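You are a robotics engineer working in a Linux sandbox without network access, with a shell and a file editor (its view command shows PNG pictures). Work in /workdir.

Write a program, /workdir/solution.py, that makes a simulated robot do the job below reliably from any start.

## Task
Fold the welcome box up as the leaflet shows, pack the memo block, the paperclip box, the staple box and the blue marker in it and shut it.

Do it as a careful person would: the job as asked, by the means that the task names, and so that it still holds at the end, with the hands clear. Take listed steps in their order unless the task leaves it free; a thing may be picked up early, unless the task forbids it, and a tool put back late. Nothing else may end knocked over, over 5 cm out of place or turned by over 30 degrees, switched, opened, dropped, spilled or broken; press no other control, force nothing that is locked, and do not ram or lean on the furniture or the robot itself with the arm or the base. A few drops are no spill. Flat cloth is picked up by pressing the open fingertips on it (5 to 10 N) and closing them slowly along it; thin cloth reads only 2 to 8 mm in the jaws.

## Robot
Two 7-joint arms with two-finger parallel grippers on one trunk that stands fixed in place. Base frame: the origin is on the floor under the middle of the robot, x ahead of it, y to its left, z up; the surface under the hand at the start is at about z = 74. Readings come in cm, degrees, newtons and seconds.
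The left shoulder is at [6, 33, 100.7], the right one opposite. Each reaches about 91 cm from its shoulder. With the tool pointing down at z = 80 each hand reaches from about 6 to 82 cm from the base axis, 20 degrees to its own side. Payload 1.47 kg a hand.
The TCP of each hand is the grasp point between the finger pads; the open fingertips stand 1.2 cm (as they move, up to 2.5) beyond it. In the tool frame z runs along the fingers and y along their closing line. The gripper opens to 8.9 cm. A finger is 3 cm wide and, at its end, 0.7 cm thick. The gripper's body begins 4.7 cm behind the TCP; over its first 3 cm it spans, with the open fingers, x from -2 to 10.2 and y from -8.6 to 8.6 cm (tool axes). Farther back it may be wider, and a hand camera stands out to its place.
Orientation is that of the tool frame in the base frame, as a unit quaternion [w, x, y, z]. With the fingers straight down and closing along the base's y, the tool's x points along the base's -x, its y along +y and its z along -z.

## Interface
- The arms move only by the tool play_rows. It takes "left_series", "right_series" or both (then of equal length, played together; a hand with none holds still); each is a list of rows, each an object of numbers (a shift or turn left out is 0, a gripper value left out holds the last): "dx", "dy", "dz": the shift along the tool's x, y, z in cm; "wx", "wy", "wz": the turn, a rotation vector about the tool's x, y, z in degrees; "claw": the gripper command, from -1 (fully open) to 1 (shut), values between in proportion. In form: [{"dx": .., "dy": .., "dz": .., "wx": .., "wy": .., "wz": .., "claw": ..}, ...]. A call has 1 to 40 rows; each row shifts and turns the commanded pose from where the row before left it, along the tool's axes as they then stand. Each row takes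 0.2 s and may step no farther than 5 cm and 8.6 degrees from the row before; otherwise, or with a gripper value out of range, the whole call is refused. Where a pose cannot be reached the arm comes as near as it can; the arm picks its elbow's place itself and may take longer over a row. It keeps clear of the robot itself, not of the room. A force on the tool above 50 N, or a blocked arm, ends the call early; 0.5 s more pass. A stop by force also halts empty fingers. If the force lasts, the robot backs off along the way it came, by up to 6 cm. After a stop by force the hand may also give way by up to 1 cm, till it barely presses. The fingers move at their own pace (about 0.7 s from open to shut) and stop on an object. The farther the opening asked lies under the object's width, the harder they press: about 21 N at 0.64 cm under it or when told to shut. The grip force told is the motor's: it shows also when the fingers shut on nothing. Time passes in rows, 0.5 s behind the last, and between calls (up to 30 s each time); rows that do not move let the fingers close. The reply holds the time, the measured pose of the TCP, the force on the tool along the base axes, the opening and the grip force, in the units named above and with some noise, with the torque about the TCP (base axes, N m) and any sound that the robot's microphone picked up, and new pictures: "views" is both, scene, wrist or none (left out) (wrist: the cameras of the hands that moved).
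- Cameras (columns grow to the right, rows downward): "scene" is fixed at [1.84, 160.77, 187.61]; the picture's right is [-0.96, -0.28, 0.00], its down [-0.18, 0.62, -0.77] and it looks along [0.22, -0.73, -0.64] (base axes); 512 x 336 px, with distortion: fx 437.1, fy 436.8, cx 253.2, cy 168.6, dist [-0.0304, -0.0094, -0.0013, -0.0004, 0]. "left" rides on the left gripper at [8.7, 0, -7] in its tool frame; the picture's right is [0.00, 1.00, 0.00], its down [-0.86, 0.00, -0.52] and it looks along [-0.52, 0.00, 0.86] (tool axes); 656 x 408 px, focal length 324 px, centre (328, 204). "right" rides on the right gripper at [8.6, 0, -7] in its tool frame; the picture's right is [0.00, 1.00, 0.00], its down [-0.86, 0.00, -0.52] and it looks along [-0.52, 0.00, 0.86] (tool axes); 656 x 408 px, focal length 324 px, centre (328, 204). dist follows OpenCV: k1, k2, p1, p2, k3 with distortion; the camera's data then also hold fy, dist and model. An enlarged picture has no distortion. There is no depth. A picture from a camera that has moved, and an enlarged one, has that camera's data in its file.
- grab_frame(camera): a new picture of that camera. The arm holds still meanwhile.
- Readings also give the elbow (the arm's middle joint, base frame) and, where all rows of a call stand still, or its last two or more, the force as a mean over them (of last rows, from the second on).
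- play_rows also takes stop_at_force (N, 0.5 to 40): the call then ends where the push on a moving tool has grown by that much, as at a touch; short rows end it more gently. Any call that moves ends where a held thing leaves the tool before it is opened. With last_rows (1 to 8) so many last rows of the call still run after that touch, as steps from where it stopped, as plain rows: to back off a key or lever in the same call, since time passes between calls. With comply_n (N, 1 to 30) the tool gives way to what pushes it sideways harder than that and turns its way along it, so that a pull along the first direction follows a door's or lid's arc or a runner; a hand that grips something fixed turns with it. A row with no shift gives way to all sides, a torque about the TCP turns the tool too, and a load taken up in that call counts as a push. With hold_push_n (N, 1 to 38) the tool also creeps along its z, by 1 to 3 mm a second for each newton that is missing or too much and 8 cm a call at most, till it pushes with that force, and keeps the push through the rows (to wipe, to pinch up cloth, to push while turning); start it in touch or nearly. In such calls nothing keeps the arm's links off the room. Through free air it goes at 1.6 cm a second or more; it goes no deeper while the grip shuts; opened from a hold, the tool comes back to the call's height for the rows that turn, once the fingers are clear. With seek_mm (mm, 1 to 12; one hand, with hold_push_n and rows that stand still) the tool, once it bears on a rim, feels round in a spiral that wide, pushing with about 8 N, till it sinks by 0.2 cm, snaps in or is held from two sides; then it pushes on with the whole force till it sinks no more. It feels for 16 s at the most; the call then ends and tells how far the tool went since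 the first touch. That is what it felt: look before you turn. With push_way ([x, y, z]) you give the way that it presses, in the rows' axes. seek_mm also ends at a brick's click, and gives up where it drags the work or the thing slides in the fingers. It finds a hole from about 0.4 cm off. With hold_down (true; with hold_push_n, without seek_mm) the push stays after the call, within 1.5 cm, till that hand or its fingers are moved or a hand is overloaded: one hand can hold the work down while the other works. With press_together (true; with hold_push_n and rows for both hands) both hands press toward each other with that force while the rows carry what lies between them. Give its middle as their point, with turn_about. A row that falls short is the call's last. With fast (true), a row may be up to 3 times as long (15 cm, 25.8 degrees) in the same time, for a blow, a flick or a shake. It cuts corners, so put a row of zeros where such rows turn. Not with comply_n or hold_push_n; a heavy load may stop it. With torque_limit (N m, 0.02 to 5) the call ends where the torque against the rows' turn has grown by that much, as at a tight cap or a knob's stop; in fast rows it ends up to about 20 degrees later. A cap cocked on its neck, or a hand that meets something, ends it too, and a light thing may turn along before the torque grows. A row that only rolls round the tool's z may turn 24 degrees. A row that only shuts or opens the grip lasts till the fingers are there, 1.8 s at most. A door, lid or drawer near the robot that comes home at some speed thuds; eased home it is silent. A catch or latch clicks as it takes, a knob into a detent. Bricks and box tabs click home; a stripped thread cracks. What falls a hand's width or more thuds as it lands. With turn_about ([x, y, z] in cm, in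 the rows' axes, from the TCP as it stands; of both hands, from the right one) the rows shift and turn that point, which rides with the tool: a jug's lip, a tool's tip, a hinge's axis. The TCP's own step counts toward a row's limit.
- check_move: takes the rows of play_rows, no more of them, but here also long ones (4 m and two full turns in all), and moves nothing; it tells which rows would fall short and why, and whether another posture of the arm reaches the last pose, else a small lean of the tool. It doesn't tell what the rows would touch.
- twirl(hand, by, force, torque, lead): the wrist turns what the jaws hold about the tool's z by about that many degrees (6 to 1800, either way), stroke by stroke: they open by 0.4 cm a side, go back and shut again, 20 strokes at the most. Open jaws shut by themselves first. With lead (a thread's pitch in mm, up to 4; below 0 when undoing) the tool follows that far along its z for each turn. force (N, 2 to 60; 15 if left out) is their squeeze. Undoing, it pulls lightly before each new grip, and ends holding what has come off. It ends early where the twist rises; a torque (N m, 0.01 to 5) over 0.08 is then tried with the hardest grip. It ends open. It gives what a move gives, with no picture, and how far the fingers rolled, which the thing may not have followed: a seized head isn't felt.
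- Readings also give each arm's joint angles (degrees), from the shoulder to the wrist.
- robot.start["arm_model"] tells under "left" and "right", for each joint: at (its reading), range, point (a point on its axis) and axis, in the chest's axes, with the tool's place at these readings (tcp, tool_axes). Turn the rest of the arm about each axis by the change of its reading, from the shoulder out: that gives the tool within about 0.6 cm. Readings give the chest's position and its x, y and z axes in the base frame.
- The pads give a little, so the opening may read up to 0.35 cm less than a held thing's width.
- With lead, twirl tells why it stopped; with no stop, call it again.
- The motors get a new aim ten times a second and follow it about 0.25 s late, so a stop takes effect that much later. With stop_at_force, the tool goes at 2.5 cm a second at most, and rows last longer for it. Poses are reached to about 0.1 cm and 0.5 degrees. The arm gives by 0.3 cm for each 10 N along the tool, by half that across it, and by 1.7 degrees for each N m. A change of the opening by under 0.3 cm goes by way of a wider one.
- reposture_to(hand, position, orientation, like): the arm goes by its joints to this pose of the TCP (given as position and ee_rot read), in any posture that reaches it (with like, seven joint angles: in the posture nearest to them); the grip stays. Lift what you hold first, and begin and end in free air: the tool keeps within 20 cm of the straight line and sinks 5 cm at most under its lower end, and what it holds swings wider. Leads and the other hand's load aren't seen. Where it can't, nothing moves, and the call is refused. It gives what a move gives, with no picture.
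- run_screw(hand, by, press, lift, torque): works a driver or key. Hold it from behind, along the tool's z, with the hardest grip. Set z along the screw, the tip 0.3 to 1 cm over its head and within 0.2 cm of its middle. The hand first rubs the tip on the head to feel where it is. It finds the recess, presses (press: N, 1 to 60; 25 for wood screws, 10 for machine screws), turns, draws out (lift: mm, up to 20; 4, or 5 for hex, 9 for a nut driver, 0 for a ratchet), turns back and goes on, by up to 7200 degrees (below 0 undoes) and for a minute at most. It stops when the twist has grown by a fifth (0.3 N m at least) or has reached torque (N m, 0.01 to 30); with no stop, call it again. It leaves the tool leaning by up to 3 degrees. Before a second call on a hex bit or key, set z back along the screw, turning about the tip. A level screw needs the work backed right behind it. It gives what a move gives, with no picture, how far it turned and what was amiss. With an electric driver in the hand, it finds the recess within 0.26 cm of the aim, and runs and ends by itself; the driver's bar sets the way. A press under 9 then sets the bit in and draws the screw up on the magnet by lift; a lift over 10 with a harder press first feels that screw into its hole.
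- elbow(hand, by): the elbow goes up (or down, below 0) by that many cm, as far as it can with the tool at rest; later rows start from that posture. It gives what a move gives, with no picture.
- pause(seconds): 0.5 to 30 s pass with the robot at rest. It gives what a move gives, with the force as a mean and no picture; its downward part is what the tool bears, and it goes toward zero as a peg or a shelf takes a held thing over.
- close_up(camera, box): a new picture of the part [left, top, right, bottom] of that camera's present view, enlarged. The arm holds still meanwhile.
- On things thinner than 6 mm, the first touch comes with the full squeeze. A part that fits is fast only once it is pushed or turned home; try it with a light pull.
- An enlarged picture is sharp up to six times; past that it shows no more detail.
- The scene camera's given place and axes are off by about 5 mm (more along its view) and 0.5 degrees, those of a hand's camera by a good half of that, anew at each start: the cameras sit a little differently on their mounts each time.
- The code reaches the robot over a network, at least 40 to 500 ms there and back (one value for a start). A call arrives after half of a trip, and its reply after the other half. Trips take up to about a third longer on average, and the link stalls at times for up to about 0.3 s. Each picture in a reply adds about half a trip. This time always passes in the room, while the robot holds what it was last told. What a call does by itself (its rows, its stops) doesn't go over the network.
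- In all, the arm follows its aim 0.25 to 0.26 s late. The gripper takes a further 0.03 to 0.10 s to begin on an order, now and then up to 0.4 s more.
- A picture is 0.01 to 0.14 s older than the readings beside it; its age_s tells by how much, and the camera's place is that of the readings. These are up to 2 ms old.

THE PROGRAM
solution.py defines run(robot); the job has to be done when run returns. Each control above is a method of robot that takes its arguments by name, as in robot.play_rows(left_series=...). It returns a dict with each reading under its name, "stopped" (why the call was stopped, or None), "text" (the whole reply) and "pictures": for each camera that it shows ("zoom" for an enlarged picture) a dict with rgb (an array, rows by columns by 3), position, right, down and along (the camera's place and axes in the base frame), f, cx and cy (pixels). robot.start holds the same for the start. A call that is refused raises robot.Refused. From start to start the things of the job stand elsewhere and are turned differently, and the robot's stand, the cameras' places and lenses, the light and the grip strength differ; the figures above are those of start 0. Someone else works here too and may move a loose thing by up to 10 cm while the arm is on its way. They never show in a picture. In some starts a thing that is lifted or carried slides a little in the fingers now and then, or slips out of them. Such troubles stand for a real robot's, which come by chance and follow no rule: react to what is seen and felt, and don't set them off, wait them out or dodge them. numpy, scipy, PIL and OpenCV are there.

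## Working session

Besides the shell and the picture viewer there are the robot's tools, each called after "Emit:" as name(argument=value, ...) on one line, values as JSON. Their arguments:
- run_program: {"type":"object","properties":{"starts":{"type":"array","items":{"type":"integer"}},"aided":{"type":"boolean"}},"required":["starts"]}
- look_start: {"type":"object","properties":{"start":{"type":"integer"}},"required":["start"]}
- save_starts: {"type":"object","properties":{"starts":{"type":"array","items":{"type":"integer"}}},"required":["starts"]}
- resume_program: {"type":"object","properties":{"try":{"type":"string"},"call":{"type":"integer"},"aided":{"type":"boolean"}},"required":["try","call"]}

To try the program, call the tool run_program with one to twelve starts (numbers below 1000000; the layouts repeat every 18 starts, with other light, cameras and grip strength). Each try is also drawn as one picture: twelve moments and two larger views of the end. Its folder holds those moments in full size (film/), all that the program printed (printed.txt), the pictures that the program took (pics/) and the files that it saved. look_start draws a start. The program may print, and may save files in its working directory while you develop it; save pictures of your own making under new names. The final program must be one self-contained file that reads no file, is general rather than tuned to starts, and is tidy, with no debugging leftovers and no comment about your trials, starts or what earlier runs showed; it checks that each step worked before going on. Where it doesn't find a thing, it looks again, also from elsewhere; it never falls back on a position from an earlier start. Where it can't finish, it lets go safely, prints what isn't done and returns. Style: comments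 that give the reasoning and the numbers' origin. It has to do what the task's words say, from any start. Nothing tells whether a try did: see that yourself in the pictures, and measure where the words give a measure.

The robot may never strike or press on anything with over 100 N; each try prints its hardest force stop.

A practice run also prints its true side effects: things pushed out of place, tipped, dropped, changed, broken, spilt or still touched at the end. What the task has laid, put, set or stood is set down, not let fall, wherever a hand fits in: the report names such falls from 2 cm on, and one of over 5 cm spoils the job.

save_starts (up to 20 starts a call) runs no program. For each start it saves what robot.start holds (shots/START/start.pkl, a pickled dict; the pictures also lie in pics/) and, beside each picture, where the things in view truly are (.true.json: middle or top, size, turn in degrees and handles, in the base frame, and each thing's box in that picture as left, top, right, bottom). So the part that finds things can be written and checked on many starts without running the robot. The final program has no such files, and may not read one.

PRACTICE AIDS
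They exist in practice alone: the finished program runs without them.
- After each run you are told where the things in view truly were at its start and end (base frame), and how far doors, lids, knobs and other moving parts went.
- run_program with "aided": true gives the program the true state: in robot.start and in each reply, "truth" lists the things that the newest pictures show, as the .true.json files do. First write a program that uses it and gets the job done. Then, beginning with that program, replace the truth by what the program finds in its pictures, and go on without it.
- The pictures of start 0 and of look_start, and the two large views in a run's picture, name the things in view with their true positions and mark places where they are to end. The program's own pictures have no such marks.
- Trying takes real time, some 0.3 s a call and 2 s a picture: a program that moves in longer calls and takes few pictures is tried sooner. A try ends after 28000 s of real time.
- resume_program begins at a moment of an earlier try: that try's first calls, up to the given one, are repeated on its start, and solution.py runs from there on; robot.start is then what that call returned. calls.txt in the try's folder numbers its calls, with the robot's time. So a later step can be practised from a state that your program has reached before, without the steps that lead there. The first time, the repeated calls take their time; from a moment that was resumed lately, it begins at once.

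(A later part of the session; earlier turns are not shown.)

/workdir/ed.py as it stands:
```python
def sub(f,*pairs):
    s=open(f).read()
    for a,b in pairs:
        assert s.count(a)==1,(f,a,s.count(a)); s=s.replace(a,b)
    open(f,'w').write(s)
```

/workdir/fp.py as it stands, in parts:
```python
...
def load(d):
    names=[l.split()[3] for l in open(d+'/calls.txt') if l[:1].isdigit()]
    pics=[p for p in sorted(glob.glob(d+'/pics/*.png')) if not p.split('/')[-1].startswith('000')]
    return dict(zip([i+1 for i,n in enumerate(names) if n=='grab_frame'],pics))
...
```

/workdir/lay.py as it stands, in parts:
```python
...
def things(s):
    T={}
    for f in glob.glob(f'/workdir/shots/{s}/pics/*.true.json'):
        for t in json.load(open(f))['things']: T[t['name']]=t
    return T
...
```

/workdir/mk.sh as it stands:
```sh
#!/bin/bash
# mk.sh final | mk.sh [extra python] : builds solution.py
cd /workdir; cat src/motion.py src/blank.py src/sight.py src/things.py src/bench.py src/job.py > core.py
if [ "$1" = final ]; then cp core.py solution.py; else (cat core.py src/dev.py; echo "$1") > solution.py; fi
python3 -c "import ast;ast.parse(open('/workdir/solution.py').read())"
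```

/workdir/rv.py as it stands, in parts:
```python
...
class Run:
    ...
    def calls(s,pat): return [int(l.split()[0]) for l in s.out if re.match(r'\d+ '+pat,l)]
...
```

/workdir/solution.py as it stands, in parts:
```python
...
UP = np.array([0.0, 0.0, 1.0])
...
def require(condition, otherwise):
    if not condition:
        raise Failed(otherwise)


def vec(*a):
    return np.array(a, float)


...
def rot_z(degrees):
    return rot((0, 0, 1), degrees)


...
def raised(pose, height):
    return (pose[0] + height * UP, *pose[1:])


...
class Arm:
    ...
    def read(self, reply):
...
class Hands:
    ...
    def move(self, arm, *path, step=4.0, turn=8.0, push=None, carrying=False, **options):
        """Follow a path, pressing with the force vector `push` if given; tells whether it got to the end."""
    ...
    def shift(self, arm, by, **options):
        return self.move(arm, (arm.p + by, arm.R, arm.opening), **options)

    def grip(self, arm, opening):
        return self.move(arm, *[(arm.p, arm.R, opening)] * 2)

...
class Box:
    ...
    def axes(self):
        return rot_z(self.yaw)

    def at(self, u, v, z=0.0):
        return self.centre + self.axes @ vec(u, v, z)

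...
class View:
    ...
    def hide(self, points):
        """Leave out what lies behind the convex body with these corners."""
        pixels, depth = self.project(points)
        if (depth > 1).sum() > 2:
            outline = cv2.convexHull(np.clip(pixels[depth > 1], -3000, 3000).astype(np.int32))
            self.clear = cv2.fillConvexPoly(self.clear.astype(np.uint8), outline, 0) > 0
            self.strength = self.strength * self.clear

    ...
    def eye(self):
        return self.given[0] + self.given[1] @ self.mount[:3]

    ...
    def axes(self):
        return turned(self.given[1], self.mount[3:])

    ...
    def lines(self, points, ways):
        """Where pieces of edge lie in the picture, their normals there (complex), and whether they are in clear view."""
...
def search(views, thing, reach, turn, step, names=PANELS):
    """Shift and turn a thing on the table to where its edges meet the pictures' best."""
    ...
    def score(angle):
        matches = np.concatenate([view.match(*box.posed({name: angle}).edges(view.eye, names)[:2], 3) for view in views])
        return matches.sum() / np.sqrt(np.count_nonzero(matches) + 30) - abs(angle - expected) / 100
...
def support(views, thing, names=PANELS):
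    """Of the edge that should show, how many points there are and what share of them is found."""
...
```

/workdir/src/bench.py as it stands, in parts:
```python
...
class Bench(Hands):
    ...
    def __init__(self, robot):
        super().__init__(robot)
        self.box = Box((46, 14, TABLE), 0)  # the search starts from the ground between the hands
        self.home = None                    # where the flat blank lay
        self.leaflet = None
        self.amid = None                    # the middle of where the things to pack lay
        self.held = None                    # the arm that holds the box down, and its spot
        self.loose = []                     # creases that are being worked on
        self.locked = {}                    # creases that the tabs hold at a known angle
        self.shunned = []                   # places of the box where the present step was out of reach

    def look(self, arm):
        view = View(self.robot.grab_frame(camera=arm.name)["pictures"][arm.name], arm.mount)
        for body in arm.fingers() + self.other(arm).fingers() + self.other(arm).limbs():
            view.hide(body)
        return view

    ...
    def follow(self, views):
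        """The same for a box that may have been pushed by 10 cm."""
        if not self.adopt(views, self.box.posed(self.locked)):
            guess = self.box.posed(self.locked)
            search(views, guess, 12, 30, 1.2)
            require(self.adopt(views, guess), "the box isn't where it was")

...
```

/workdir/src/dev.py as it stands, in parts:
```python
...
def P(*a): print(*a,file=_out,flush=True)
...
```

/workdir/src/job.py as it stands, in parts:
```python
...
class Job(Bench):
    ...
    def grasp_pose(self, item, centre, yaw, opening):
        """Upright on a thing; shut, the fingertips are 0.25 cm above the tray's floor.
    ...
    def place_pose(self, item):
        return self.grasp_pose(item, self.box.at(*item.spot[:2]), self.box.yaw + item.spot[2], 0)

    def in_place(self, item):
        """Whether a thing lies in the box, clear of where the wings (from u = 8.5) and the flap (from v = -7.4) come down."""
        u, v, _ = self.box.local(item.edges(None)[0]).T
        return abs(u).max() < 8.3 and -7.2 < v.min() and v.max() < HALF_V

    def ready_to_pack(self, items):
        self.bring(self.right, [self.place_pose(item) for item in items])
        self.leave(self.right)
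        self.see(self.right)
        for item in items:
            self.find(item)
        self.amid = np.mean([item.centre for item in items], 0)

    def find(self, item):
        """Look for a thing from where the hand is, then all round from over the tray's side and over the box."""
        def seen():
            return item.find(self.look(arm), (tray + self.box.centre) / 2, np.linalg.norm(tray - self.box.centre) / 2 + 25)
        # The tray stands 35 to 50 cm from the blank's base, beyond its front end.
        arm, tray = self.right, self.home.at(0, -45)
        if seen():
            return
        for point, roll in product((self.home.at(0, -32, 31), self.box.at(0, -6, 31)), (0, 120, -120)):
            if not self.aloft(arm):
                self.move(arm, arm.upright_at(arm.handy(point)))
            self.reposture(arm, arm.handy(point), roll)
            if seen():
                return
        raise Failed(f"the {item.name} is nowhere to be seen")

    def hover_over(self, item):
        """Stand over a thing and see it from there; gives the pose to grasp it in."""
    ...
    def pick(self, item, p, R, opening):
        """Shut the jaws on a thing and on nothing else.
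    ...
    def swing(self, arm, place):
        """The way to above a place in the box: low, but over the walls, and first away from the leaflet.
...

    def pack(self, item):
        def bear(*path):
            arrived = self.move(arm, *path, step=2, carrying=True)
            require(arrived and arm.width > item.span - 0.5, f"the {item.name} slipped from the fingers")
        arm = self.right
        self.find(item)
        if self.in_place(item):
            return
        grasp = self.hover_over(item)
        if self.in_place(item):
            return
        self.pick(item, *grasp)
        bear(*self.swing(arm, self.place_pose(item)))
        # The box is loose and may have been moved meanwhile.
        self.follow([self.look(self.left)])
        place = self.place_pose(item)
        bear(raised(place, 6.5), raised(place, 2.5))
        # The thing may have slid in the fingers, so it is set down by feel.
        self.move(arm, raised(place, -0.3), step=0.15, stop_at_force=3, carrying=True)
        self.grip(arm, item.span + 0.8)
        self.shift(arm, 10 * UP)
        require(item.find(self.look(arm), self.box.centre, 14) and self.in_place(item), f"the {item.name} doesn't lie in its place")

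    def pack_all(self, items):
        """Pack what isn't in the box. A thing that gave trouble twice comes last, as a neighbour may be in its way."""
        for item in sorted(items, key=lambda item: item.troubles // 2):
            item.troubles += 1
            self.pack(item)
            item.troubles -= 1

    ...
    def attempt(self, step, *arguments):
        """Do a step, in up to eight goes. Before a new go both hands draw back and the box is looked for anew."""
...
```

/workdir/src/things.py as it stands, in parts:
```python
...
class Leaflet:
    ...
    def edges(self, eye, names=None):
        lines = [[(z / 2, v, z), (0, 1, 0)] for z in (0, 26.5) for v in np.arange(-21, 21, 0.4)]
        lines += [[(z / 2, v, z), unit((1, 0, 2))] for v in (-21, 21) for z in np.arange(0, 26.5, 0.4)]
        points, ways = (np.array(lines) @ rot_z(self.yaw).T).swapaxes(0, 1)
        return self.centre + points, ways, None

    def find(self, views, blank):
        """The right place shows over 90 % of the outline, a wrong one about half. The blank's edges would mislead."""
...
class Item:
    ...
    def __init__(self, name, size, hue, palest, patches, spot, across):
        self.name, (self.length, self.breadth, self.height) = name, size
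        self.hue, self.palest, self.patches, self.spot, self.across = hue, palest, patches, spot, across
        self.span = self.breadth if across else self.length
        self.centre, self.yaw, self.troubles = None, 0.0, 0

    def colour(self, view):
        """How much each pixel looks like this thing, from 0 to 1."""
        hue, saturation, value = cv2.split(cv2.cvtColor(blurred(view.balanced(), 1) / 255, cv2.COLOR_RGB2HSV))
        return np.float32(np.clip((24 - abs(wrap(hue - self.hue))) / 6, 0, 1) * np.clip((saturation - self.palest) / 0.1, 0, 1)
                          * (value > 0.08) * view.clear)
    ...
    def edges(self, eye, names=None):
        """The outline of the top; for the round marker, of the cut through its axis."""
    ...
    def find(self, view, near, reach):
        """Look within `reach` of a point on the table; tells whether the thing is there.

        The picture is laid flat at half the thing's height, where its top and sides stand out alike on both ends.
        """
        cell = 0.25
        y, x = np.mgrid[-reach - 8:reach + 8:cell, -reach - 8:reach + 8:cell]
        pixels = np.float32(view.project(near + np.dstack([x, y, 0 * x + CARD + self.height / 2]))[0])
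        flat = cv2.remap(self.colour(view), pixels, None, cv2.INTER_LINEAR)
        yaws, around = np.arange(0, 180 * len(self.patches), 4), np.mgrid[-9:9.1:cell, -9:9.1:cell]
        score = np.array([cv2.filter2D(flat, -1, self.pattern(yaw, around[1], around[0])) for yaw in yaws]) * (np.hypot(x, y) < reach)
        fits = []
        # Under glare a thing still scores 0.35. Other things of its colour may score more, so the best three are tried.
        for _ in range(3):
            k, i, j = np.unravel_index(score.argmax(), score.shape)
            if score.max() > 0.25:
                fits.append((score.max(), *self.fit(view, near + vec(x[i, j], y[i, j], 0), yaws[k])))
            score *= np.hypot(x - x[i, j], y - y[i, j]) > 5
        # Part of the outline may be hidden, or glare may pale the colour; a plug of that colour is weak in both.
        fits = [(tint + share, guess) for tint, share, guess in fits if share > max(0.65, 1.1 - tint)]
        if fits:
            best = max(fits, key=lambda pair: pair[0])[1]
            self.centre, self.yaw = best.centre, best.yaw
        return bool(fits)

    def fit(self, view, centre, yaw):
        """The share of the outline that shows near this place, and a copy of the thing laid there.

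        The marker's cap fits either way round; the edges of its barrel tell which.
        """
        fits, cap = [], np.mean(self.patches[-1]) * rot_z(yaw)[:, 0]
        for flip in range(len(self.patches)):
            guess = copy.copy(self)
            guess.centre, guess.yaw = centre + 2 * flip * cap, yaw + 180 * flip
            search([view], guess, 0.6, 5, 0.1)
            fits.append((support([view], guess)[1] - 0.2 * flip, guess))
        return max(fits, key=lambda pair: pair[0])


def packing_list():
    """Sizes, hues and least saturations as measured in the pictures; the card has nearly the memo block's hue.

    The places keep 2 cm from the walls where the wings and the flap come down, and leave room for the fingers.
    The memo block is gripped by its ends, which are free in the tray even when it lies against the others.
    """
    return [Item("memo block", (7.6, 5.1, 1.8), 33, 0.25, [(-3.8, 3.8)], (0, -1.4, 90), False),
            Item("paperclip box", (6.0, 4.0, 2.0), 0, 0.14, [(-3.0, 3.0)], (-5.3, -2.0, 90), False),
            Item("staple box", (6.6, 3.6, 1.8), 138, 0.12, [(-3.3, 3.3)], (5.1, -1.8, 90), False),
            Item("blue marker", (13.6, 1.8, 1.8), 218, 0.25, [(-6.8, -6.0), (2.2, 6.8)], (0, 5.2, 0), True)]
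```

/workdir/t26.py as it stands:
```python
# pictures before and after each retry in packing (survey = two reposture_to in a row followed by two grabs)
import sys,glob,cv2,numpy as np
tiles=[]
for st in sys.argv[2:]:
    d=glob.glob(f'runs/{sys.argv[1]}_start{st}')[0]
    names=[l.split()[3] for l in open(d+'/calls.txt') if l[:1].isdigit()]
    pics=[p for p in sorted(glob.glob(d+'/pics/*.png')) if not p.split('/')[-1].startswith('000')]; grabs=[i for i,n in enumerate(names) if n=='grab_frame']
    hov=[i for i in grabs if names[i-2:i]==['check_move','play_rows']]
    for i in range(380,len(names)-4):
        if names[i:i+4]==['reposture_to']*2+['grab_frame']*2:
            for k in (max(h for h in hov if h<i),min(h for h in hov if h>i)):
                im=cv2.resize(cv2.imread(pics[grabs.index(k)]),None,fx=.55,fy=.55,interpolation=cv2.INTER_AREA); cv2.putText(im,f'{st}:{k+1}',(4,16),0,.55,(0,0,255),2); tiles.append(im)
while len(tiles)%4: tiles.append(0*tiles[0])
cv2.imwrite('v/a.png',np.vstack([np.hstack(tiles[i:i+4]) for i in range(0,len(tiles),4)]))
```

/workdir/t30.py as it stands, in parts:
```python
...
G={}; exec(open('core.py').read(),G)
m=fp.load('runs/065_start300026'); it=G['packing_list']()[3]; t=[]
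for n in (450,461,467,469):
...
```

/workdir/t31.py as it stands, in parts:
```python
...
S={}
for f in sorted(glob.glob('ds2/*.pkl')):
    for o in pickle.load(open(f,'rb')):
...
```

View /workdir/v/a.png

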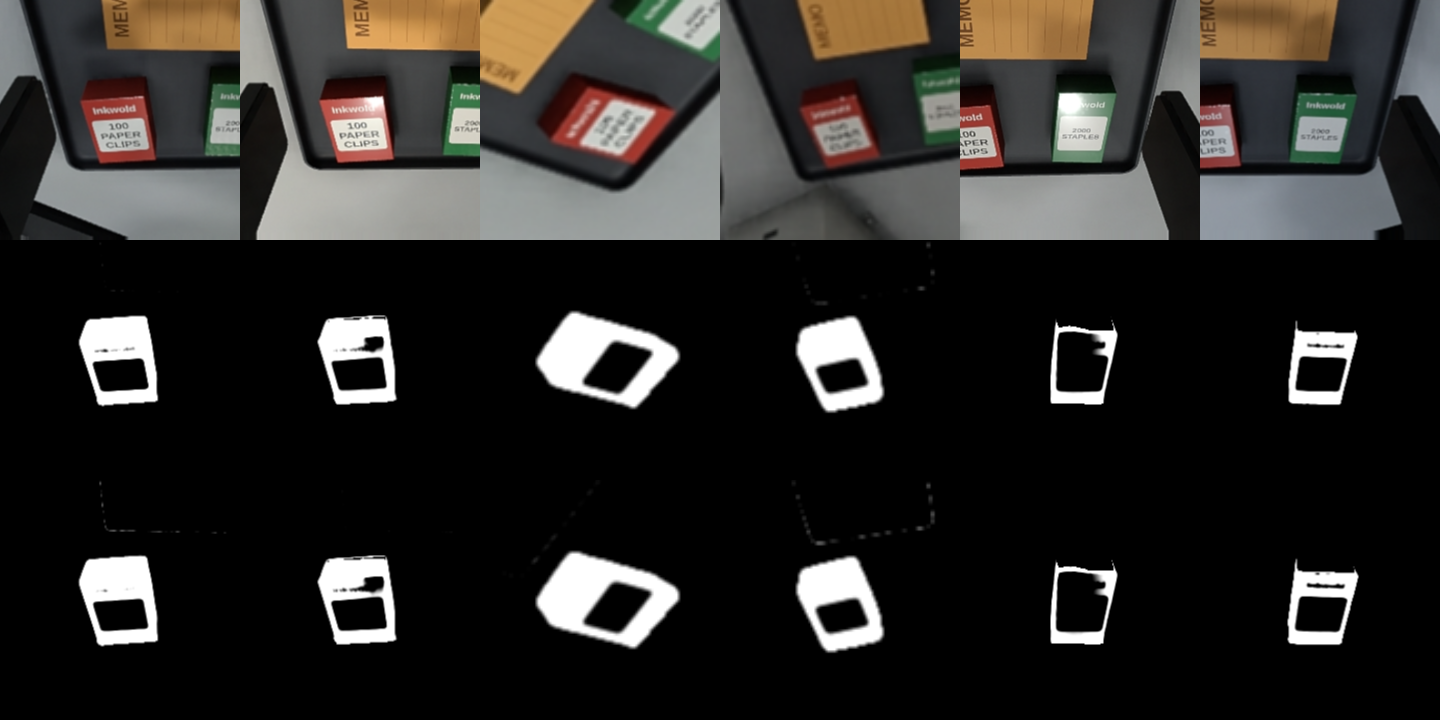

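```bash
cd /workdir; python3 - <<'E'
s=open('src/things.py').read()
a=s.index("        fits = []\n        # Under glare"); b=s.index("def packing_list")
s=s[:a]+'''        fits = []
        # Under glare a thing still scores 0.35. Others of its colour score too, and the marker's cap does so either way round.
        for _ in range(5):
            k, i, j = np.unravel_index(score.argmax(), score.shape)
            tint, guess = score[k, i, j], copy.copy(self)
            if tint < 0.25:
                break
            guess.centre, guess.yaw = near + vec(x[i, j], y[i, j], 0), yaws[k]
            search([view], guess, 1.6, 7, 0.2)
            search([view], guess, 0.4, 2, 0.1)
            count, share = support([view], guess)
            # Part of the outline may be hidden, or glare may pale the colour; a plug of that colour is weak in both.
            if share > max(0.65, 1.1 - tint):
                fits.append((tint + share * count / len(guess.edges(None)[0]), guess))
            score *= np.hypot(x - x[i, j], y - y[i, j]) > 5
        if fits:
            best = max(fits, key=lambda pair: pair[0])[1]
            self.centre, self.yaw = best.centre, best.yaw
        return bool(fits)


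'''+s[b:]
open('src/things.py','w').write(s)
E
./mk.sh final >/dev/null; cat > t32.py <<'E'
# python3 t32.py CODE AUG part nparts every -> v/find_CODE_AUG_part.pkl ; near views with reach 14, far with 22
import pickle,numpy as np,glob,cv2,sys,os,time
cv2.setNumThreads(1)
code,aug,part,parts,every=sys.argv[1],float(sys.argv[2]),*map(int,sys.argv[3:6]); t0=time.time()
G={}; exec(open(code).read(),G); rot_z=G['rot_z']; R=[]; C=[]
s0=G['support']
def sup(vs,g,*a):
    r=s0(vs,g,*a); L=sys._getframe(1).f_locals; C.append((L.get('tint',0),r[1],g.centre,r[0]/len(g.edges(None)[0]))); return r
G['support']=sup
for fi,fn in enumerate(sorted(glob.glob('ds2/*.pkl'))):
    if fi%parts!=part or time.time()-t0>230: continue
    for oi,o in enumerate(pickle.load(open(fn,'rb'))):
        if (oi+fi)%every: continue
        rng=np.random.default_rng(fi*100+oi); p=dict(o['pic']); im=np.float32(p['rgb'])
        if aug:
            t=rng.normal()*.07*aug; im=im*np.float32([1+t,1+.02*aug*rng.normal(),1-t])*rng.uniform(1-.35*aug,1+.2*aug)
            im=cv2.GaussianBlur(im,(0,0),.01+rng.uniform(0,1.1*aug))+rng.normal(size=im.shape)*rng.uniform(0,3*aug)
        p['rgb']=np.uint8(np.clip(im,0,255)); v=G['View'](p,o['mount'])
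        for b in o['hide']: v.hide(b)
        bc=np.array([*o['box']['centre'][:2],74])
        for it in G['packing_list']():
            c,yaw=o['truth'][it.name]; c=np.array([*c[:2],74.]); del C[:]
            g=G['copy'].copy(it); g.centre,g.yaw=c,yaw+90*(it.name[0] in'mb'); vis=v.lines(*g.edges(None)[:2])[2].mean()
            if vis<.2 and o['tag']=='pack': continue
            ok=it.find(v,bc if o['tag']=='shut' else c+[.3,-.4,0],10 if o['tag']=='shut' else 14)
            R.append(dict(f=fn[4:-4],n=o['n'],tag=o['tag'],name=it.name,ok=ok,vis=vis,err=np.linalg.norm(it.centre-c) if ok else None,at=it.centre,inbox=np.linalg.norm(c-bc)<12,dist=np.linalg.norm(v.eye-c),
               dyaw=ok and abs(G['wrap'](2*(it.yaw-g.yaw))/2),hover=np.linalg.norm((v.eye+v.axes@[0,8.6*.86*0,0]-c)[:2])<11 and v.eye[2]<96,C=[(a,b,np.linalg.norm(cc-c),k) for a,b,cc,k in C]))
pickle.dump(R,open(f'v/find_{os.path.basename(code)[:-3]}_{aug:g}_{part}.pkl','wb'))
E
cat > t33.py <<'E'
import pickle,glob,sys,numpy as np
np.set_printoptions(suppress=True,precision=2,linewidth=200)
R=[r for f in glob.glob(f'v/find_{sys.argv[1]}_?.pkl') for r in pickle.load(open(f,'rb'))]
for name in ('memo block','paperclip box','staple box','blue marker'):
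    A=[r for r in R if r['name']==name and r['tag']=='pack']; S=[r for r in R if r['name']==name and r['tag']=='shut']
    T=[r for r in A if r['vis']>.97 and not r['inbox']]; B=[r for r in A if r['vis']>.97 and r['inbox'] and r['dist']<32]; H=[r for r in A if r['hover'] and r['vis']>.8 and not r['inbox']]
    fl=[r for r in A if r['ok'] and r['err']>1.2]
    print(name,len(A),'tray miss',sum(not r['ok'] for r in T),'/',len(T),'box miss',sum(not r['ok'] for r in B),'/',len(B),'off',len(fl),'shut false',sum(r['ok'] for r in S),'/',len(S),
      '| hover',len(H),'miss',sum(not r['ok'] for r in H),'err',np.percentile([r['err'] for r in H if r['ok']],[50,90,100]),'yaw',round(max(r['dyaw'] for r in H),1),'box err',np.percentile([r['err'] for r in B if r['ok']],[50,100]))
    if len(sys.argv)>2:
        for r in [r for r in T+B if not r['ok']][:4]+sorted(fl,key=lambda r:-r['err'])[:4]: print('   ',r['f'],r['n'],r['ok'],round(r['vis'],2),round(r['dist']),r['inbox'],*[np.array(c) for c in r['C']])
E
rm v/find_*; export OMP_NUM_THREADS=1; time (python3 t32.py solution.py 0 0 1 3 & python3 t32.py old/final_b.py 0 0 1 3; wait); python3 t33.py final_b_0 | cut -c1-250;  python3 t33.py solution_0 v | cut -c1-250
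```

```text
memo block 80 tray miss 0 / 22 box miss 0 / 43 off 3 shut false 0 / 11 | hover 12 miss 0 err [0.11 0.16 0.22] yaw 1.3 box err [0.1  0.25]
paperclip box 90 tray miss 4 / 39 box miss 0 / 22 off 7 shut false 0 / 11 | hover 14 miss 0 err [0.15 0.21 0.22] yaw 90.0 box err [0.11 0.36]
staple box 89 tray miss 0 / 47 box miss 0 / 21 off 2 shut false 4 / 11 | hover 11 miss 0 err [0.11 0.16 0.3 ] yaw 90.0 box err [0.11 0.18]
blue marker 98 tray miss 0 / 53 box miss 0 / 11 off 2 shut false 0 / 11 | hover 10 miss 0 err [0.52 0.63 0.75] yaw 1.0 box err [0.62 0.81]
memo block 80 tray miss 0 / 22 box miss 0 / 43 off 6 shut false 0 / 11 | hover 12 miss 0 err [0.11 0.16 0.2 ] yaw 1.3 box err [0.1  0.32]
    061_start95 475 True 0.24 48 True [0.27 0.84 2.05 0.33]
    062_start109 417 True 0.24 51 True [0.26 1.   1.83 0.25]
    064_start70012 385 True 0.58 40 False [0.65 0.73 1.81 0.7 ]
    062_start109 436 True 0.26 51 True [0.3  0.97 1.63 0.3 ]
paperclip box 90 tray miss 1 / 39 box miss 0 / 22 off 8 shut false 0 / 11 | hover 14 miss 0 err [0.11 0.19 0.22] yaw 89.9 box err [0.11 0.32]
    061_start58 384 False 1.0 25 False [0.54 0.65 0.65 0.97] [0.26 0.33 5.81 1.  ]
    064_start70016 399 True 1.0 53 False [0.6  0.68 2.75 1.  ] [0.3  0.78 1.32 1.  ]
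    062_start109 436 True 0.48 51 True [0.5  0.73 2.38 0.92]
    061_start95 492 True 0.8 25 True [0.59 0.86 1.82 0.98]
    064_start70014 425 True 1.0 49 False [0.58 0.67 1.7  1.  ] [0.27 0.68 2.36 1.  ]
staple box 89 tray miss 0 / 47 box miss 0 / 21 off 0 shut false 0 / 11 | hover 11 miss 0 err [0.1  0.16 0.21] yaw 89.9 box err [0.11 0.25]
blue marker 98 tray miss 0 / 53 box miss 0 / 11 off 13 shut false 0 / 11 | hover 10 miss 0 err [0.59 1.44 1.45] yaw 1.6 box err [0.7  0.81]
    064_start70016 463 True 0.69 29 False [0.79 0.69 8.6  0.4 ] [0.79 0.61 1.15 0.92] [0.48 0.06 2.91 0.55] [0.47 0.07 8.21 0.29] [0.4  0.15 6.75 1.  ]
    062_start105 437 True 0.82 28 False [0.85 0.82 1.74 0.98] [ 0.79  0.55 10.23  0.57] [0.44 0.12 8.52 0.44] [0.44 0.22 7.74 0.6 ] [0.37 0.19 5.76 0.88]
    062_start105 456 True 0.29 25 False [0.78 0.26 9.02 0.95] [0.78 0.93 1.62 0.46] [0.42 0.12 6.95 0.96] [0.38 0.44 3.97 0.26] [0.38 0.6  9.59 0.26]
    061_start58 403 True 0.9 27 False [0.86 0.8  1.6  0.94] [ 0.8   0.7  10.28  0.47] [0.45 0.18 6.16 0.62] [0.44 0.14 8.13 0.76] [0.38 0.17 5.31 0.53]
real	1m45.798s
user	3m5.738s
sys	0m5.274s
```

```bash
cd /workdir; python3 - <<'E'
from ed import *
sub('src/things.py',('''            search([view], guess, 1.6, 7, 0.2)
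            search([view], guess, 0.4, 2, 0.1)
''','''            search([view], guess, 0.6, 5, 0.1)
'''))
E
./mk.sh final >/dev/null; cat > t35.py <<'E'
import numpy as np,cv2,fp,sys,glob
np.set_printoptions(suppress=True,precision=2,linewidth=200); cv2.setNumThreads(1)
G={}; exec(open('core.py').read(),G); C=[]; s0=G['support']
def sup(vs,g,*a):
    r=s0(vs,g,*a); L=sys._getframe(1).f_locals; C.append(np.r_[g.centre[:2].round(0),L.get('tint',0),r[1],r[0]/len(g.edges(None)[0])]); return r
G['support']=sup
m=fp.load('runs/065_start300026')
for n in (450,455,461,463,465,467,469,474):
    v=G['View'](fp.pic(m[n]),np.zeros(6))
    for it in G['packing_list']()[1:]:
        del C[:]; ok=it.find(v,np.array([50,-25,74.]),26)
        if C: print(n,it.name,ok and it.centre[:2],*[c for c in C if c[3]>.45])
E
export OMP_NUM_THREADS=1; rm v/find_*; (timeout 280 python3 t32.py solution.py 1 0 1 2 & timeout 200 python3 t35.py > v/1.txt;  timeout 200 python3 t32.py old/final_b.py 1 0 1 3; wait); cut -c1-200 v/1.txt;  python3 t33.py final_b_1 | cut -c1-250;  python3 t33.py solution_1 v | cut -c1-250
```

```text
455 blue marker False [ 51.   -10.     0.27   0.46   1.  ]
461 paperclip box False
461 blue marker [ 52.55 -19.35] [ 53.   -19.     0.79   0.92   0.76] [ 52.   -43.     0.58   0.52   1.  ]
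463 paperclip box False
463 blue marker [ 53.4  -18.75] [ 53.   -19.     0.86   0.91   1.  ]
465 blue marker False [50.   -9.    0.29  0.48  1.  ]
467 paperclip box False
467 staple box False [ 59.   -41.     0.35   0.47   0.92]
467 blue marker [ 52.65 -19.7 ] [ 53.   -20.     0.84   0.91   1.  ] [ 53.   -43.     0.61   0.48   1.  ]
469 staple box False [ 59.   -40.     0.38   0.54   0.68]
469 blue marker [ 53.3  -18.75] [ 53.   -19.     0.81   0.87   1.  ] [ 54.   -42.     0.65   0.69   0.36]
474 paperclip box False
474 staple box False [ 59.   -42.     0.29   0.5    1.  ]
474 blue marker [ 52.85 -17.25] [ 53.   -17.     0.81   0.94   0.52] [ 53.   -43.     0.59   0.54   1.  ]
memo block 80 tray miss 0 / 22 box miss 1 / 43 off 3 shut false 0 / 11 | hover 12 miss 0 err [0.11 0.16 0.22] yaw 1.3 box err [0.1  0.35]
paperclip box 90 tray miss 6 / 39 box miss 0 / 22 off 8 shut false 0 / 11 | hover 14 miss 0 err [0.11 0.21 0.22] yaw 90.0 box err [0.11 0.4 ]
staple box 89 tray miss 3 / 47 box miss 1 / 21 off 2 shut false 6 / 11 | hover 11 miss 0 err [0.11 0.16 0.3 ] yaw 90.0 box err [0.13 0.18]
blue marker 98 tray miss 1 / 53 box miss 0 / 11 off 2 shut false 0 / 11 | hover 10 miss 0 err [0.54 0.7  0.75] yaw 1.0 box err [0.62 0.81]
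memo block 114 tray miss 0 / 34 box miss 0 / 63 off 1 shut false 0 / 13 | hover 19 miss 0 err [0.07 0.17 0.22] yaw 1.0 box err [0.1  0.35]
    062_start109 456 True 0.24 51 True [0.27 0.94 1.42 0.27]
paperclip box 131 tray miss 9 / 59 box miss 0 / 32 off 4 shut false 0 / 13 | hover 20 miss 0 err [0.11 0.18 0.21] yaw 90.0 box err [0.11 0.32]
    061_start99 392 False 1.0 25 False [0.59 0.47 1.62 1.  ] [0.27 0.33 5.25 1.  ]
    062_start104 403 False 1.0 54 False [0.59 0.6  1.29 1.  ] [0.27 0.33 4.99 1.  ]
    062_start104 431 False 1.0 54 False [0.58 0.52 1.36 1.  ] [0.26 0.32 4.99 1.  ]
    062_start110 407 False 1.0 25 False [0.45 0.53 1.19 1.  ] [0.26 0.33 5.67 1.  ]
    061_start66 415 True 1.0 49 False [0.56 0.68 1.58 1.  ] [0.26 0.33 5.12 1.  ]
    064_start70015 403 True 0.5 18 False [0.36 0.79 1.52 0.6 ]
    064_start70014 408 True 0.5 18 False [0.31 0.8  1.23 0.58]
    062_start103 401 True 0.5 18 False [0.35 0.8  1.2  0.58]
staple box 135 tray miss 1 / 79 box miss 0 / 30 off 3 shut false 0 / 13 | hover 19 miss 0 err [0.11 0.16 0.18] yaw 90.0 box err [0.11 0.25]
    064_start70017 407 False 1.0 24 False [0.33 0.74 1.17 1.  ]
    064_start70021 402 True 0.91 24 False [0.61 0.78 1.41 1.  ] [0.28 0.39 3.36 1.  ]
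    062_start114 415 True 1.0 25 False [0.61 0.8  1.31 1.  ] [0.26 0.53 4.57 1.  ]
    062_start108 395 True 1.0 25 False [0.6  0.8  1.24 1.  ]
blue marker 156 tray miss 0 / 74 box miss 0 / 18 off 14 shut false 0 / 13 | hover 16 miss 0 err [0.59 0.73 0.81] yaw 1.0 box err [0.46 0.81]
    064_start70016 463 True 0.69 29 False [0.79 0.68 8.57 0.41] [0.79 0.56 1.54 0.86] [0.48 0.11 3.28 0.54] [0.47 0.14 8.24 0.29] [0.41 0.18 6.62 1.  ]
    064_start70013 483 True 0.24 48 False [0.74 0.21 5.05 0.49] [0.74 0.16 7.31 0.56] [0.57 0.11 4.   0.46] [0.52 0.38 7.83 0.33] [0.4  0.81 1.61 0.21]
    061_start58 422 True 0.36 24 False [0.79 0.27 9.46 0.99] [0.79 0.74 1.55 0.55] [0.4  0.35 4.32 0.27] [0.4  0.1  6.42 0.94] [ 0.38  0.03 10.55  0.66]
    064_start70017 447 True 0.34 24 False [0.78 0.79 1.5  0.54] [0.78 0.2  9.39 0.99] [0.42 0.1  6.04 0.92] [0.4  0.4  4.83 0.26] [ 0.39  0.02 10.4   0.61]
```

```bash
cd /workdir; python3 - <<'E'
from ed import *
sub('src/things.py',('''            count, share = support([view], guess)
            # Part of the outline may be hidden, or glare may pale the colour; a plug of that colour is weak in both.
            if share > max(0.65, 1.1 - tint):
                fits.append((tint + share * count / len(guess.edges(None)[0]), guess))
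''','''            count, share = support([view], guess)
            whole = share * count / len(guess.edges(None)[0])
            # Part of the outline may be hidden, or glare may pale the colour; a plug of that colour fits half the outline at best.
            if share > max(0.65, 1.1 - tint) and whole > 0.5:
                fits.append((tint + whole, guess))
'''))
sub('src/job.py',('''        """Look for a thing from where the hand is, then all round from over the tray's side and over the box."""''',
'''        """Look for a thing from where the hand is, then all round from over the tray's side and over the box.

        From the third go on each begins with another view, so that a mistake isn't repeated.
        """'''),
('''        if seen():
            return
        for point, roll in product((self.home.at(0, -32, 31), self.box.at(0, -6, 31)), (0, 120, -120)):
''','''        if item.troubles < 3 and seen():
            return
        lookouts, first = list(product((self.home.at(0, -32, 31), self.box.at(0, -6, 31)), (0, 120, -120))), max(0, item.troubles - 3)
        for point, roll in lookouts[first:] + lookouts[:first]:
'''))
E
./mk.sh final >/dev/null; awk 'length>140' solution.py; sed -i 's/np.array(\[50,-25,74.\]),26/np.array([37,0,74.]),49/; s/for n in (450,455,461,463,465,467,469,474)/for n in (450,455,461,465,469)/; s/\[1:\]:/[3:]:/' t35.py; OMP_NUM_THREADS=1 timeout 100 python3 t35.py; python3 t26.py 065 300017 300022 300023; for s in 300017 300023; do python3 - $s <<'E'
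import sys
L=[l.split() for l in open(f'runs/065_start{sys.argv[1]}/calls.txt') if l[:1].isdigit()]
N=[l[3] for l in L]
print(sys.argv[1],[i+1 for i in range(len(N)-4) if N[i:i+4]==['reposture_to']*2+['grab_frame']*2], 'double check', [i+1 for i in range(len(N)-3) if N[i:i+3]==['check_move','reposture_to','check_move']])
E
done
```

```text
455 blue marker False [ 51.   -10.     0.27   0.46   1.  ]
461 blue marker [ 52.55 -19.35] [ 53.   -19.     0.79   0.92   0.76] [ 52.   -43.     0.58   0.52   1.  ]
465 blue marker False [50.   -9.    0.29  0.48  1.  ]
469 blue marker [ 53.3  -18.75] [ 53.   -19.     0.81   0.87   1.  ] [ 54.   -42.     0.65   0.69   0.36]
300017 [3, 195] double check [188]
300023 [3, 434, 451] double check []
```

View /workdir/v/a.png

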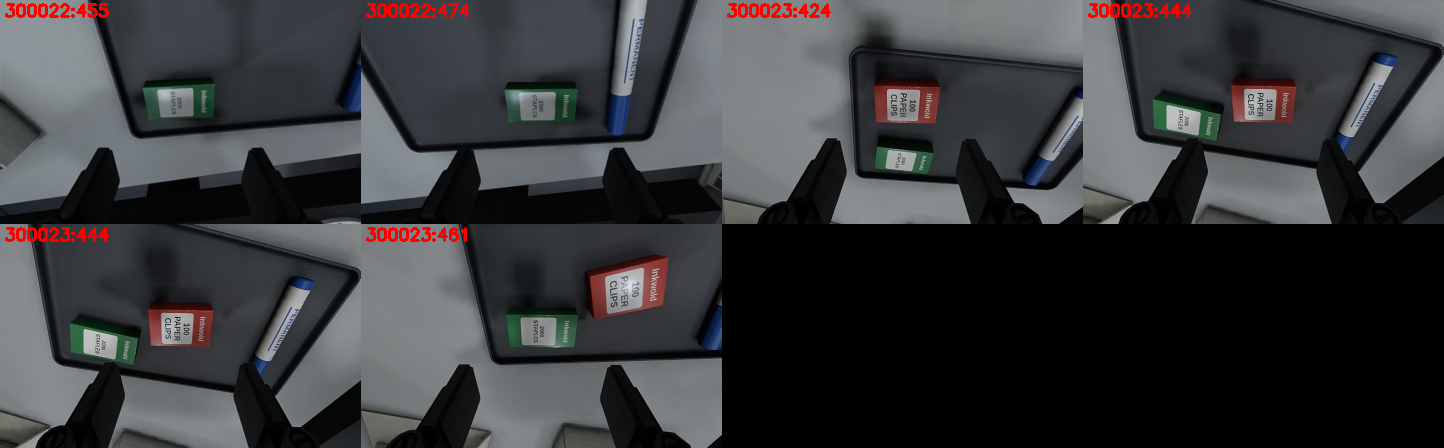

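```bash
cd /workdir; cp solution.py old/final_c.py; cp -r src old/src_c; python3 - <<'E'
from ed import *
s=open('src/job.py').read()
a=s.index("    def pack(self, item):"); b=s.index("    def pack_all")
s=s[:a]+'''    def bear(self, item, *path):
        arrived = self.move(self.right, *path, step=2, carrying=True)
        require(arrived and self.right.width > item.span - 0.5, f"the {item.name} slipped from the fingers")

    def set_down(self, item, place):
        """The thing may have slid in the fingers, so the last 2.5 cm go by feel."""
        self.bear(item, raised(place, 2.5))
        self.move(self.right, raised(place, -0.3), step=0.15, stop_at_force=3, carrying=True)
        self.grip(self.right, item.span + 0.8)
        self.shift(self.right, 10 * UP)

    def set_aside(self, item):
        """Take a thing whose ends are blocked by its sides, and lay it where they are free."""
        sideways = copy.copy(item)
        sideways.across = True
        place = self.grasp_pose(sideways, *self.spare, 0)
        self.pick(sideways, *self.hover_over(sideways))
        self.bear(sideways, *self.swing(self.right, place))
        self.set_down(sideways, place)
        item.centre, item.yaw = self.spare

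    def pack(self, item):
        arm = self.right
        self.find(item)
        if self.in_place(item):
            return
        if item.troubles in (4, 6) and not item.across:
            self.set_aside(item)
        grasp = self.hover_over(item)
        if self.in_place(item):
            return
        self.pick(item, *grasp)
        self.bear(item, *self.swing(arm, self.place_pose(item)))
        # The box is loose and may have been moved meanwhile.
        self.follow([self.look(self.left)])
        self.bear(item, raised(self.place_pose(item), 6.5))
        self.set_down(item, self.place_pose(item))
        require(item.find(self.look(arm), self.box.centre, 14) and self.in_place(item), f"the {item.name} doesn't lie in its place")

'''+s[b:]
open('src/job.py','w').write(s)
sub('src/job.py',('''        self.amid = np.mean([item.centre for item in items], 0)
''','''        self.amid, self.spare = np.mean([item.centre for item in items], 0), (items[0].centre, items[0].yaw)
'''))
sub('src/bench.py',('''        self.held = None                    # the arm that holds''','''        self.spare = None                   # where and how the first and largest of them lay
        self.held = None                    # the arm that holds'''))
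sub('src/things.py',('''        self.span = self.breadth if across else self.length
        self.centre, self.yaw, self.troubles = None, 0.0, 0
''','''        self.centre, self.yaw, self.troubles = None, 0.0, 0

    @property
    def span(self):
        return self.breadth if self.across else self.length
'''))
open('src/dev.py','a').write('''
def blocked(job):
    items=packing_list(); memo,clip,staple,marker=items; job.ready_to_pack(items)
    def put(it,centre,yaw):
        job.find(it); s=copy.copy(it); s.across=True; place=job.grasp_pose(s,centre,yaw,0)
        job.pick(s,*job.hover_over(s)); job.bear(s,*job.swing(job.right,place)); job.set_down(s,place); job.look(job.right)
    put(memo,job.box.at(5.3,0),job.box.yaw); P('--- memo at wall',job.robot.n)
    P(job.attempt(job.pack_all,[memo]))
    job.find(staple); job.hover_over(staple); d=rot_z(staple.yaw)[:,0]; d=d*np.sign(d@(job.spare[0]-staple.centre))
    put(clip,staple.centre+6.7*d,staple.yaw); P('--- end to end',job.robot.n); clip.troubles=1
    P(job.attempt(job.pack_all,items))
''')
E
grep "== " runs/064_start70020/out.txt | tail -4; ./mk.sh final >/dev/null; OMP_NUM_THREADS=1 timeout 100 python3 dry.py 3:4 | tail -2; n=$(grep "set the box" runs/064_start70020/out.txt | awk '{print $2}'); ./mk.sh "RESUME=('064_start70020',$n); HOOK=blocked; LAST=0"
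```

```text
== 368 set the box for packing [1091s]
== 388 pack the four things [1132s]
== 466 check them [1304s]
== 470 shut the box [1315s]
3 [40.  9.] 13 t=775  | far side: leaf=0.3l@61
```

Emit:
resume_program(try="064_start70020", call=368, aided=true)

```text
start 70020: the program ran to its end; ended at 1216 s after 312 calls; force stops 0; side effects: none; picture: runs/066_start70020/film.png
truly, at the start (base frame, cm): welcome box middle [38.1, 29.9, 74.1], turned 23.0 degrees; memo block middle [45.4, -11.5, 75.3], turned -31.0 degrees; welcome box inside top [38.1, 30.0, 74.3], turned 23.0 degrees; paperclip box middle [39.4, -3.8, 75.4], turned -115.0 degrees; staple box middle [36.1, -10.7, 75.3], turned -122.0 degrees; blue marker middle [53.2, -15.4, 75.3], turned 153.0 degrees; green plug middle [61.1, -34.6, 74.6], turned 0.0 degrees; black plug middle [57.2, -36.8, 74.6], turned 0.0 degrees; blue marker cap middle [51.0, -19.6, 75.3], turned 153.0 degrees; welcome box front wall middle [42.7, 19.1, 74.1], turned to -0.0 degrees (shut 90.0, open 0.0); welcome box wall top middle [43.8, 16.4, 74.1], turned to -0.0 degrees (shut 90.0, open 0.0); welcome box inner wall middle [45.0, 13.8, 74.1], turned to -0.0 degrees (shut 90.0, open 0.0); welcome box left side middle [26.9, 25.1, 74.1], turned to 0.0 degrees (shut 90.0, open 0.0); welcome box left front ear middle [31.5, 14.3, 74.1], turned to -0.0 degrees (shut 90.0, open 0.0); wiring chart middle [87.7, -61.0, 88.7], turned -90.0 degrees; welcome box right side middle [49.4, 34.6, 74.1], turned to 0.0 degrees (shut 90.0, open 0.0)
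truly, at the end (base frame, cm): welcome box middle [29.6, 24.3, 74.1], turned 23.0 degrees; memo block middle [30.1, 22.8, 75.2], turned 23.0 degrees; welcome box inside top [29.5, 24.4, 74.3], turned 23.0 degrees; paperclip box middle [25.4, 20.3, 75.3], turned 23.0 degrees; staple box middle [34.9, 24.6, 75.2], turned -158.0 degrees; blue marker middle [28.2, 29.2, 75.2], turned 113.0 degrees; welcome box right side middle [38.5, 28.0, 76.7], turned to 90.0 degrees (shut 90.0, open 0.0); welcome box wall top middle [33.1, 16.1, 79.2], turned to 91.7 degrees (shut 90.0, open 0.0); welcome box inner wall middle [32.9, 16.5, 76.7], turned to 87.5 degrees (shut 90.0, open 0.0); welcome box front wall middle [33.2, 15.8, 76.7], turned to 89.4 degrees (shut 90.0, open 0.0); welcome box right back ear middle [32.4, 35.0, 76.7], turned to 90.6 degrees (shut 90.0, open 0.0); blue marker cap middle [23.8, 27.3, 75.2], turned 114.0 degrees; welcome box left side middle [20.7, 20.5, 76.7], turned to 89.5 degrees (shut 90.0, open 0.0); welcome box back wall middle [25.2, 34.6, 75.6], turned to 34.6 degrees (shut 90.0, open 0.0); welcome box left back ear middle [19.9, 29.7, 76.7], turned to 90.6 degrees (shut 90.0, open 0.0); welcome box right lid wing middle [30.1, 46.0, 83.6], turned to 97.3 degrees (shut 90.0, open 0.0)
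truly, parts that move: welcome box front wall turns from 90 (shut) to 0 (open) degrees: -0 at the start, -0 to 90.7 on the way, 89.4 at the end; welcome box wall top turns from 90 (shut) to 0 (open) degrees: -0 at the start, -0 to 97.8 on the way, 91.7 at the end; welcome box inner wall turns from 90 (shut) to 0 (open) degrees: -0 at the start, -0 to 109.8 on the way, 87.5 at the end; welcome box left side turns from 90 (shut) to 0 (open) degrees: 0 at the start, 0 to 146.8 on the way, 89.5 at the end; welcome box left front ear turns from 90 (shut) to 0 (open) degrees: -0 at the start, -27.9 to 159 on the way, 89.6 at the end; welcome box right side turns from 90 (shut) to 0 (open) degrees: 0 at the start, 0 to 153 on the way, 90 at the end; welcome box right front ear turns from 90 (shut) to 0 (open) degrees: -0 at the start, -52.7 to 160.9 on the way, 89.6 at the end; welcome box back wall turns from 90 (shut) to 0 (open) degrees: -0 at the start, -0.1 to 90.5 on the way, 34.6 at the end
Trouble: a finger has landed on the memo block or on a neighbour.
Trouble: the memo block can't be gripped where it lies.
Trouble: the memo block can't be gripped where it lies.
Trouble: a finger has landed on the paperclip box or on a neighbour.
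Trouble: a finger has landed on the staple box or on a neighbour.
Trouble: a finger has landed on the staple box or on a neighbour.
Trouble: a finger has landed on the paperclip box or on a neighbour.
done
```

```bash
cd /workdir; grep -v "survey\|follow" runs/066_start70020/out.txt | cut -c1-140 | grep -v "^   [0-9]* .*False" | head -40; ./mk.sh final; cp solution.py old/final_d.py; awk 'length>140' solution.py; grep -n "pickle\|open(\|truth\|Spy" solution.py; python3 -m pyflakes solution.py 2>&1 | head -3; wc -l solution.py
```

```text
  place [-3. -8.] 0 home [-5.16 -1.93] 2
374 hop<bring<ready_to_pack 859:0.93/522:0.91 err[ 0.03 -0.01] 0.3
382 ready_to_pack<blocked<run 751:0.93/644:0.91 err[ 0.02 -0.11] -0.0
--- memo at wall 404
TROUBLE 412 a finger has landed on the memo block or on a neighbour | ['pack_all', 'pack', 'pick', 'require']
TROUBLE 434 the memo block can't be gripped where it lies | ['pack_all', 'pack', 'pick']
TROUBLE 461 the memo block can't be gripped where it lies | ['pack_all', 'pack', 'pick']
   504 memo block 0.98 [-0.13 -1.46] 89 True err [-0.09  0.01] z 75.2
True
--- end to end 529
TROUBLE 537 a finger has landed on the paperclip box or on a neighbour | ['pack_all', 'pack', 'pick', 'require']
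TROUBLE 553 a finger has landed on the staple box or on a neighbour | ['pack_all', 'pack', 'pick', 'require']
TROUBLE 569 a finger has landed on the staple box or on a neighbour | ['pack_all', 'pack', 'pick', 'require']
   598 blue marker 0.04 [-0.08  5.19] 0 True err [-0.71 -0.22] z 75.2
   605 memo block 0.99 [-0.11 -1.56] -90 True err [-0.01 -0.05] z 75.2
TROUBLE 614 a finger has landed on the paperclip box or on a neighbour | ['pack_all', 'pack', 'pick', 'require']
   623 blue marker 0.12 [0.27 5.05] 1 True err [-0.31 -0.3 ] z 75.2
   627 memo block 0.43 [-0.12 -0.87] 90 True err [-0.26  0.5 ] z 75.2
   660 paperclip box 0.98 [-5.43 -1.94] -90 True err [-0.11  0.03] z 75.3
   680 staple box 0.97 [ 5.14 -1.71] 89 True err [-0.01  0.05] z 75.2
True
DONE 680 768
python3.13: No module named pyflakes
1747 solution.py
```

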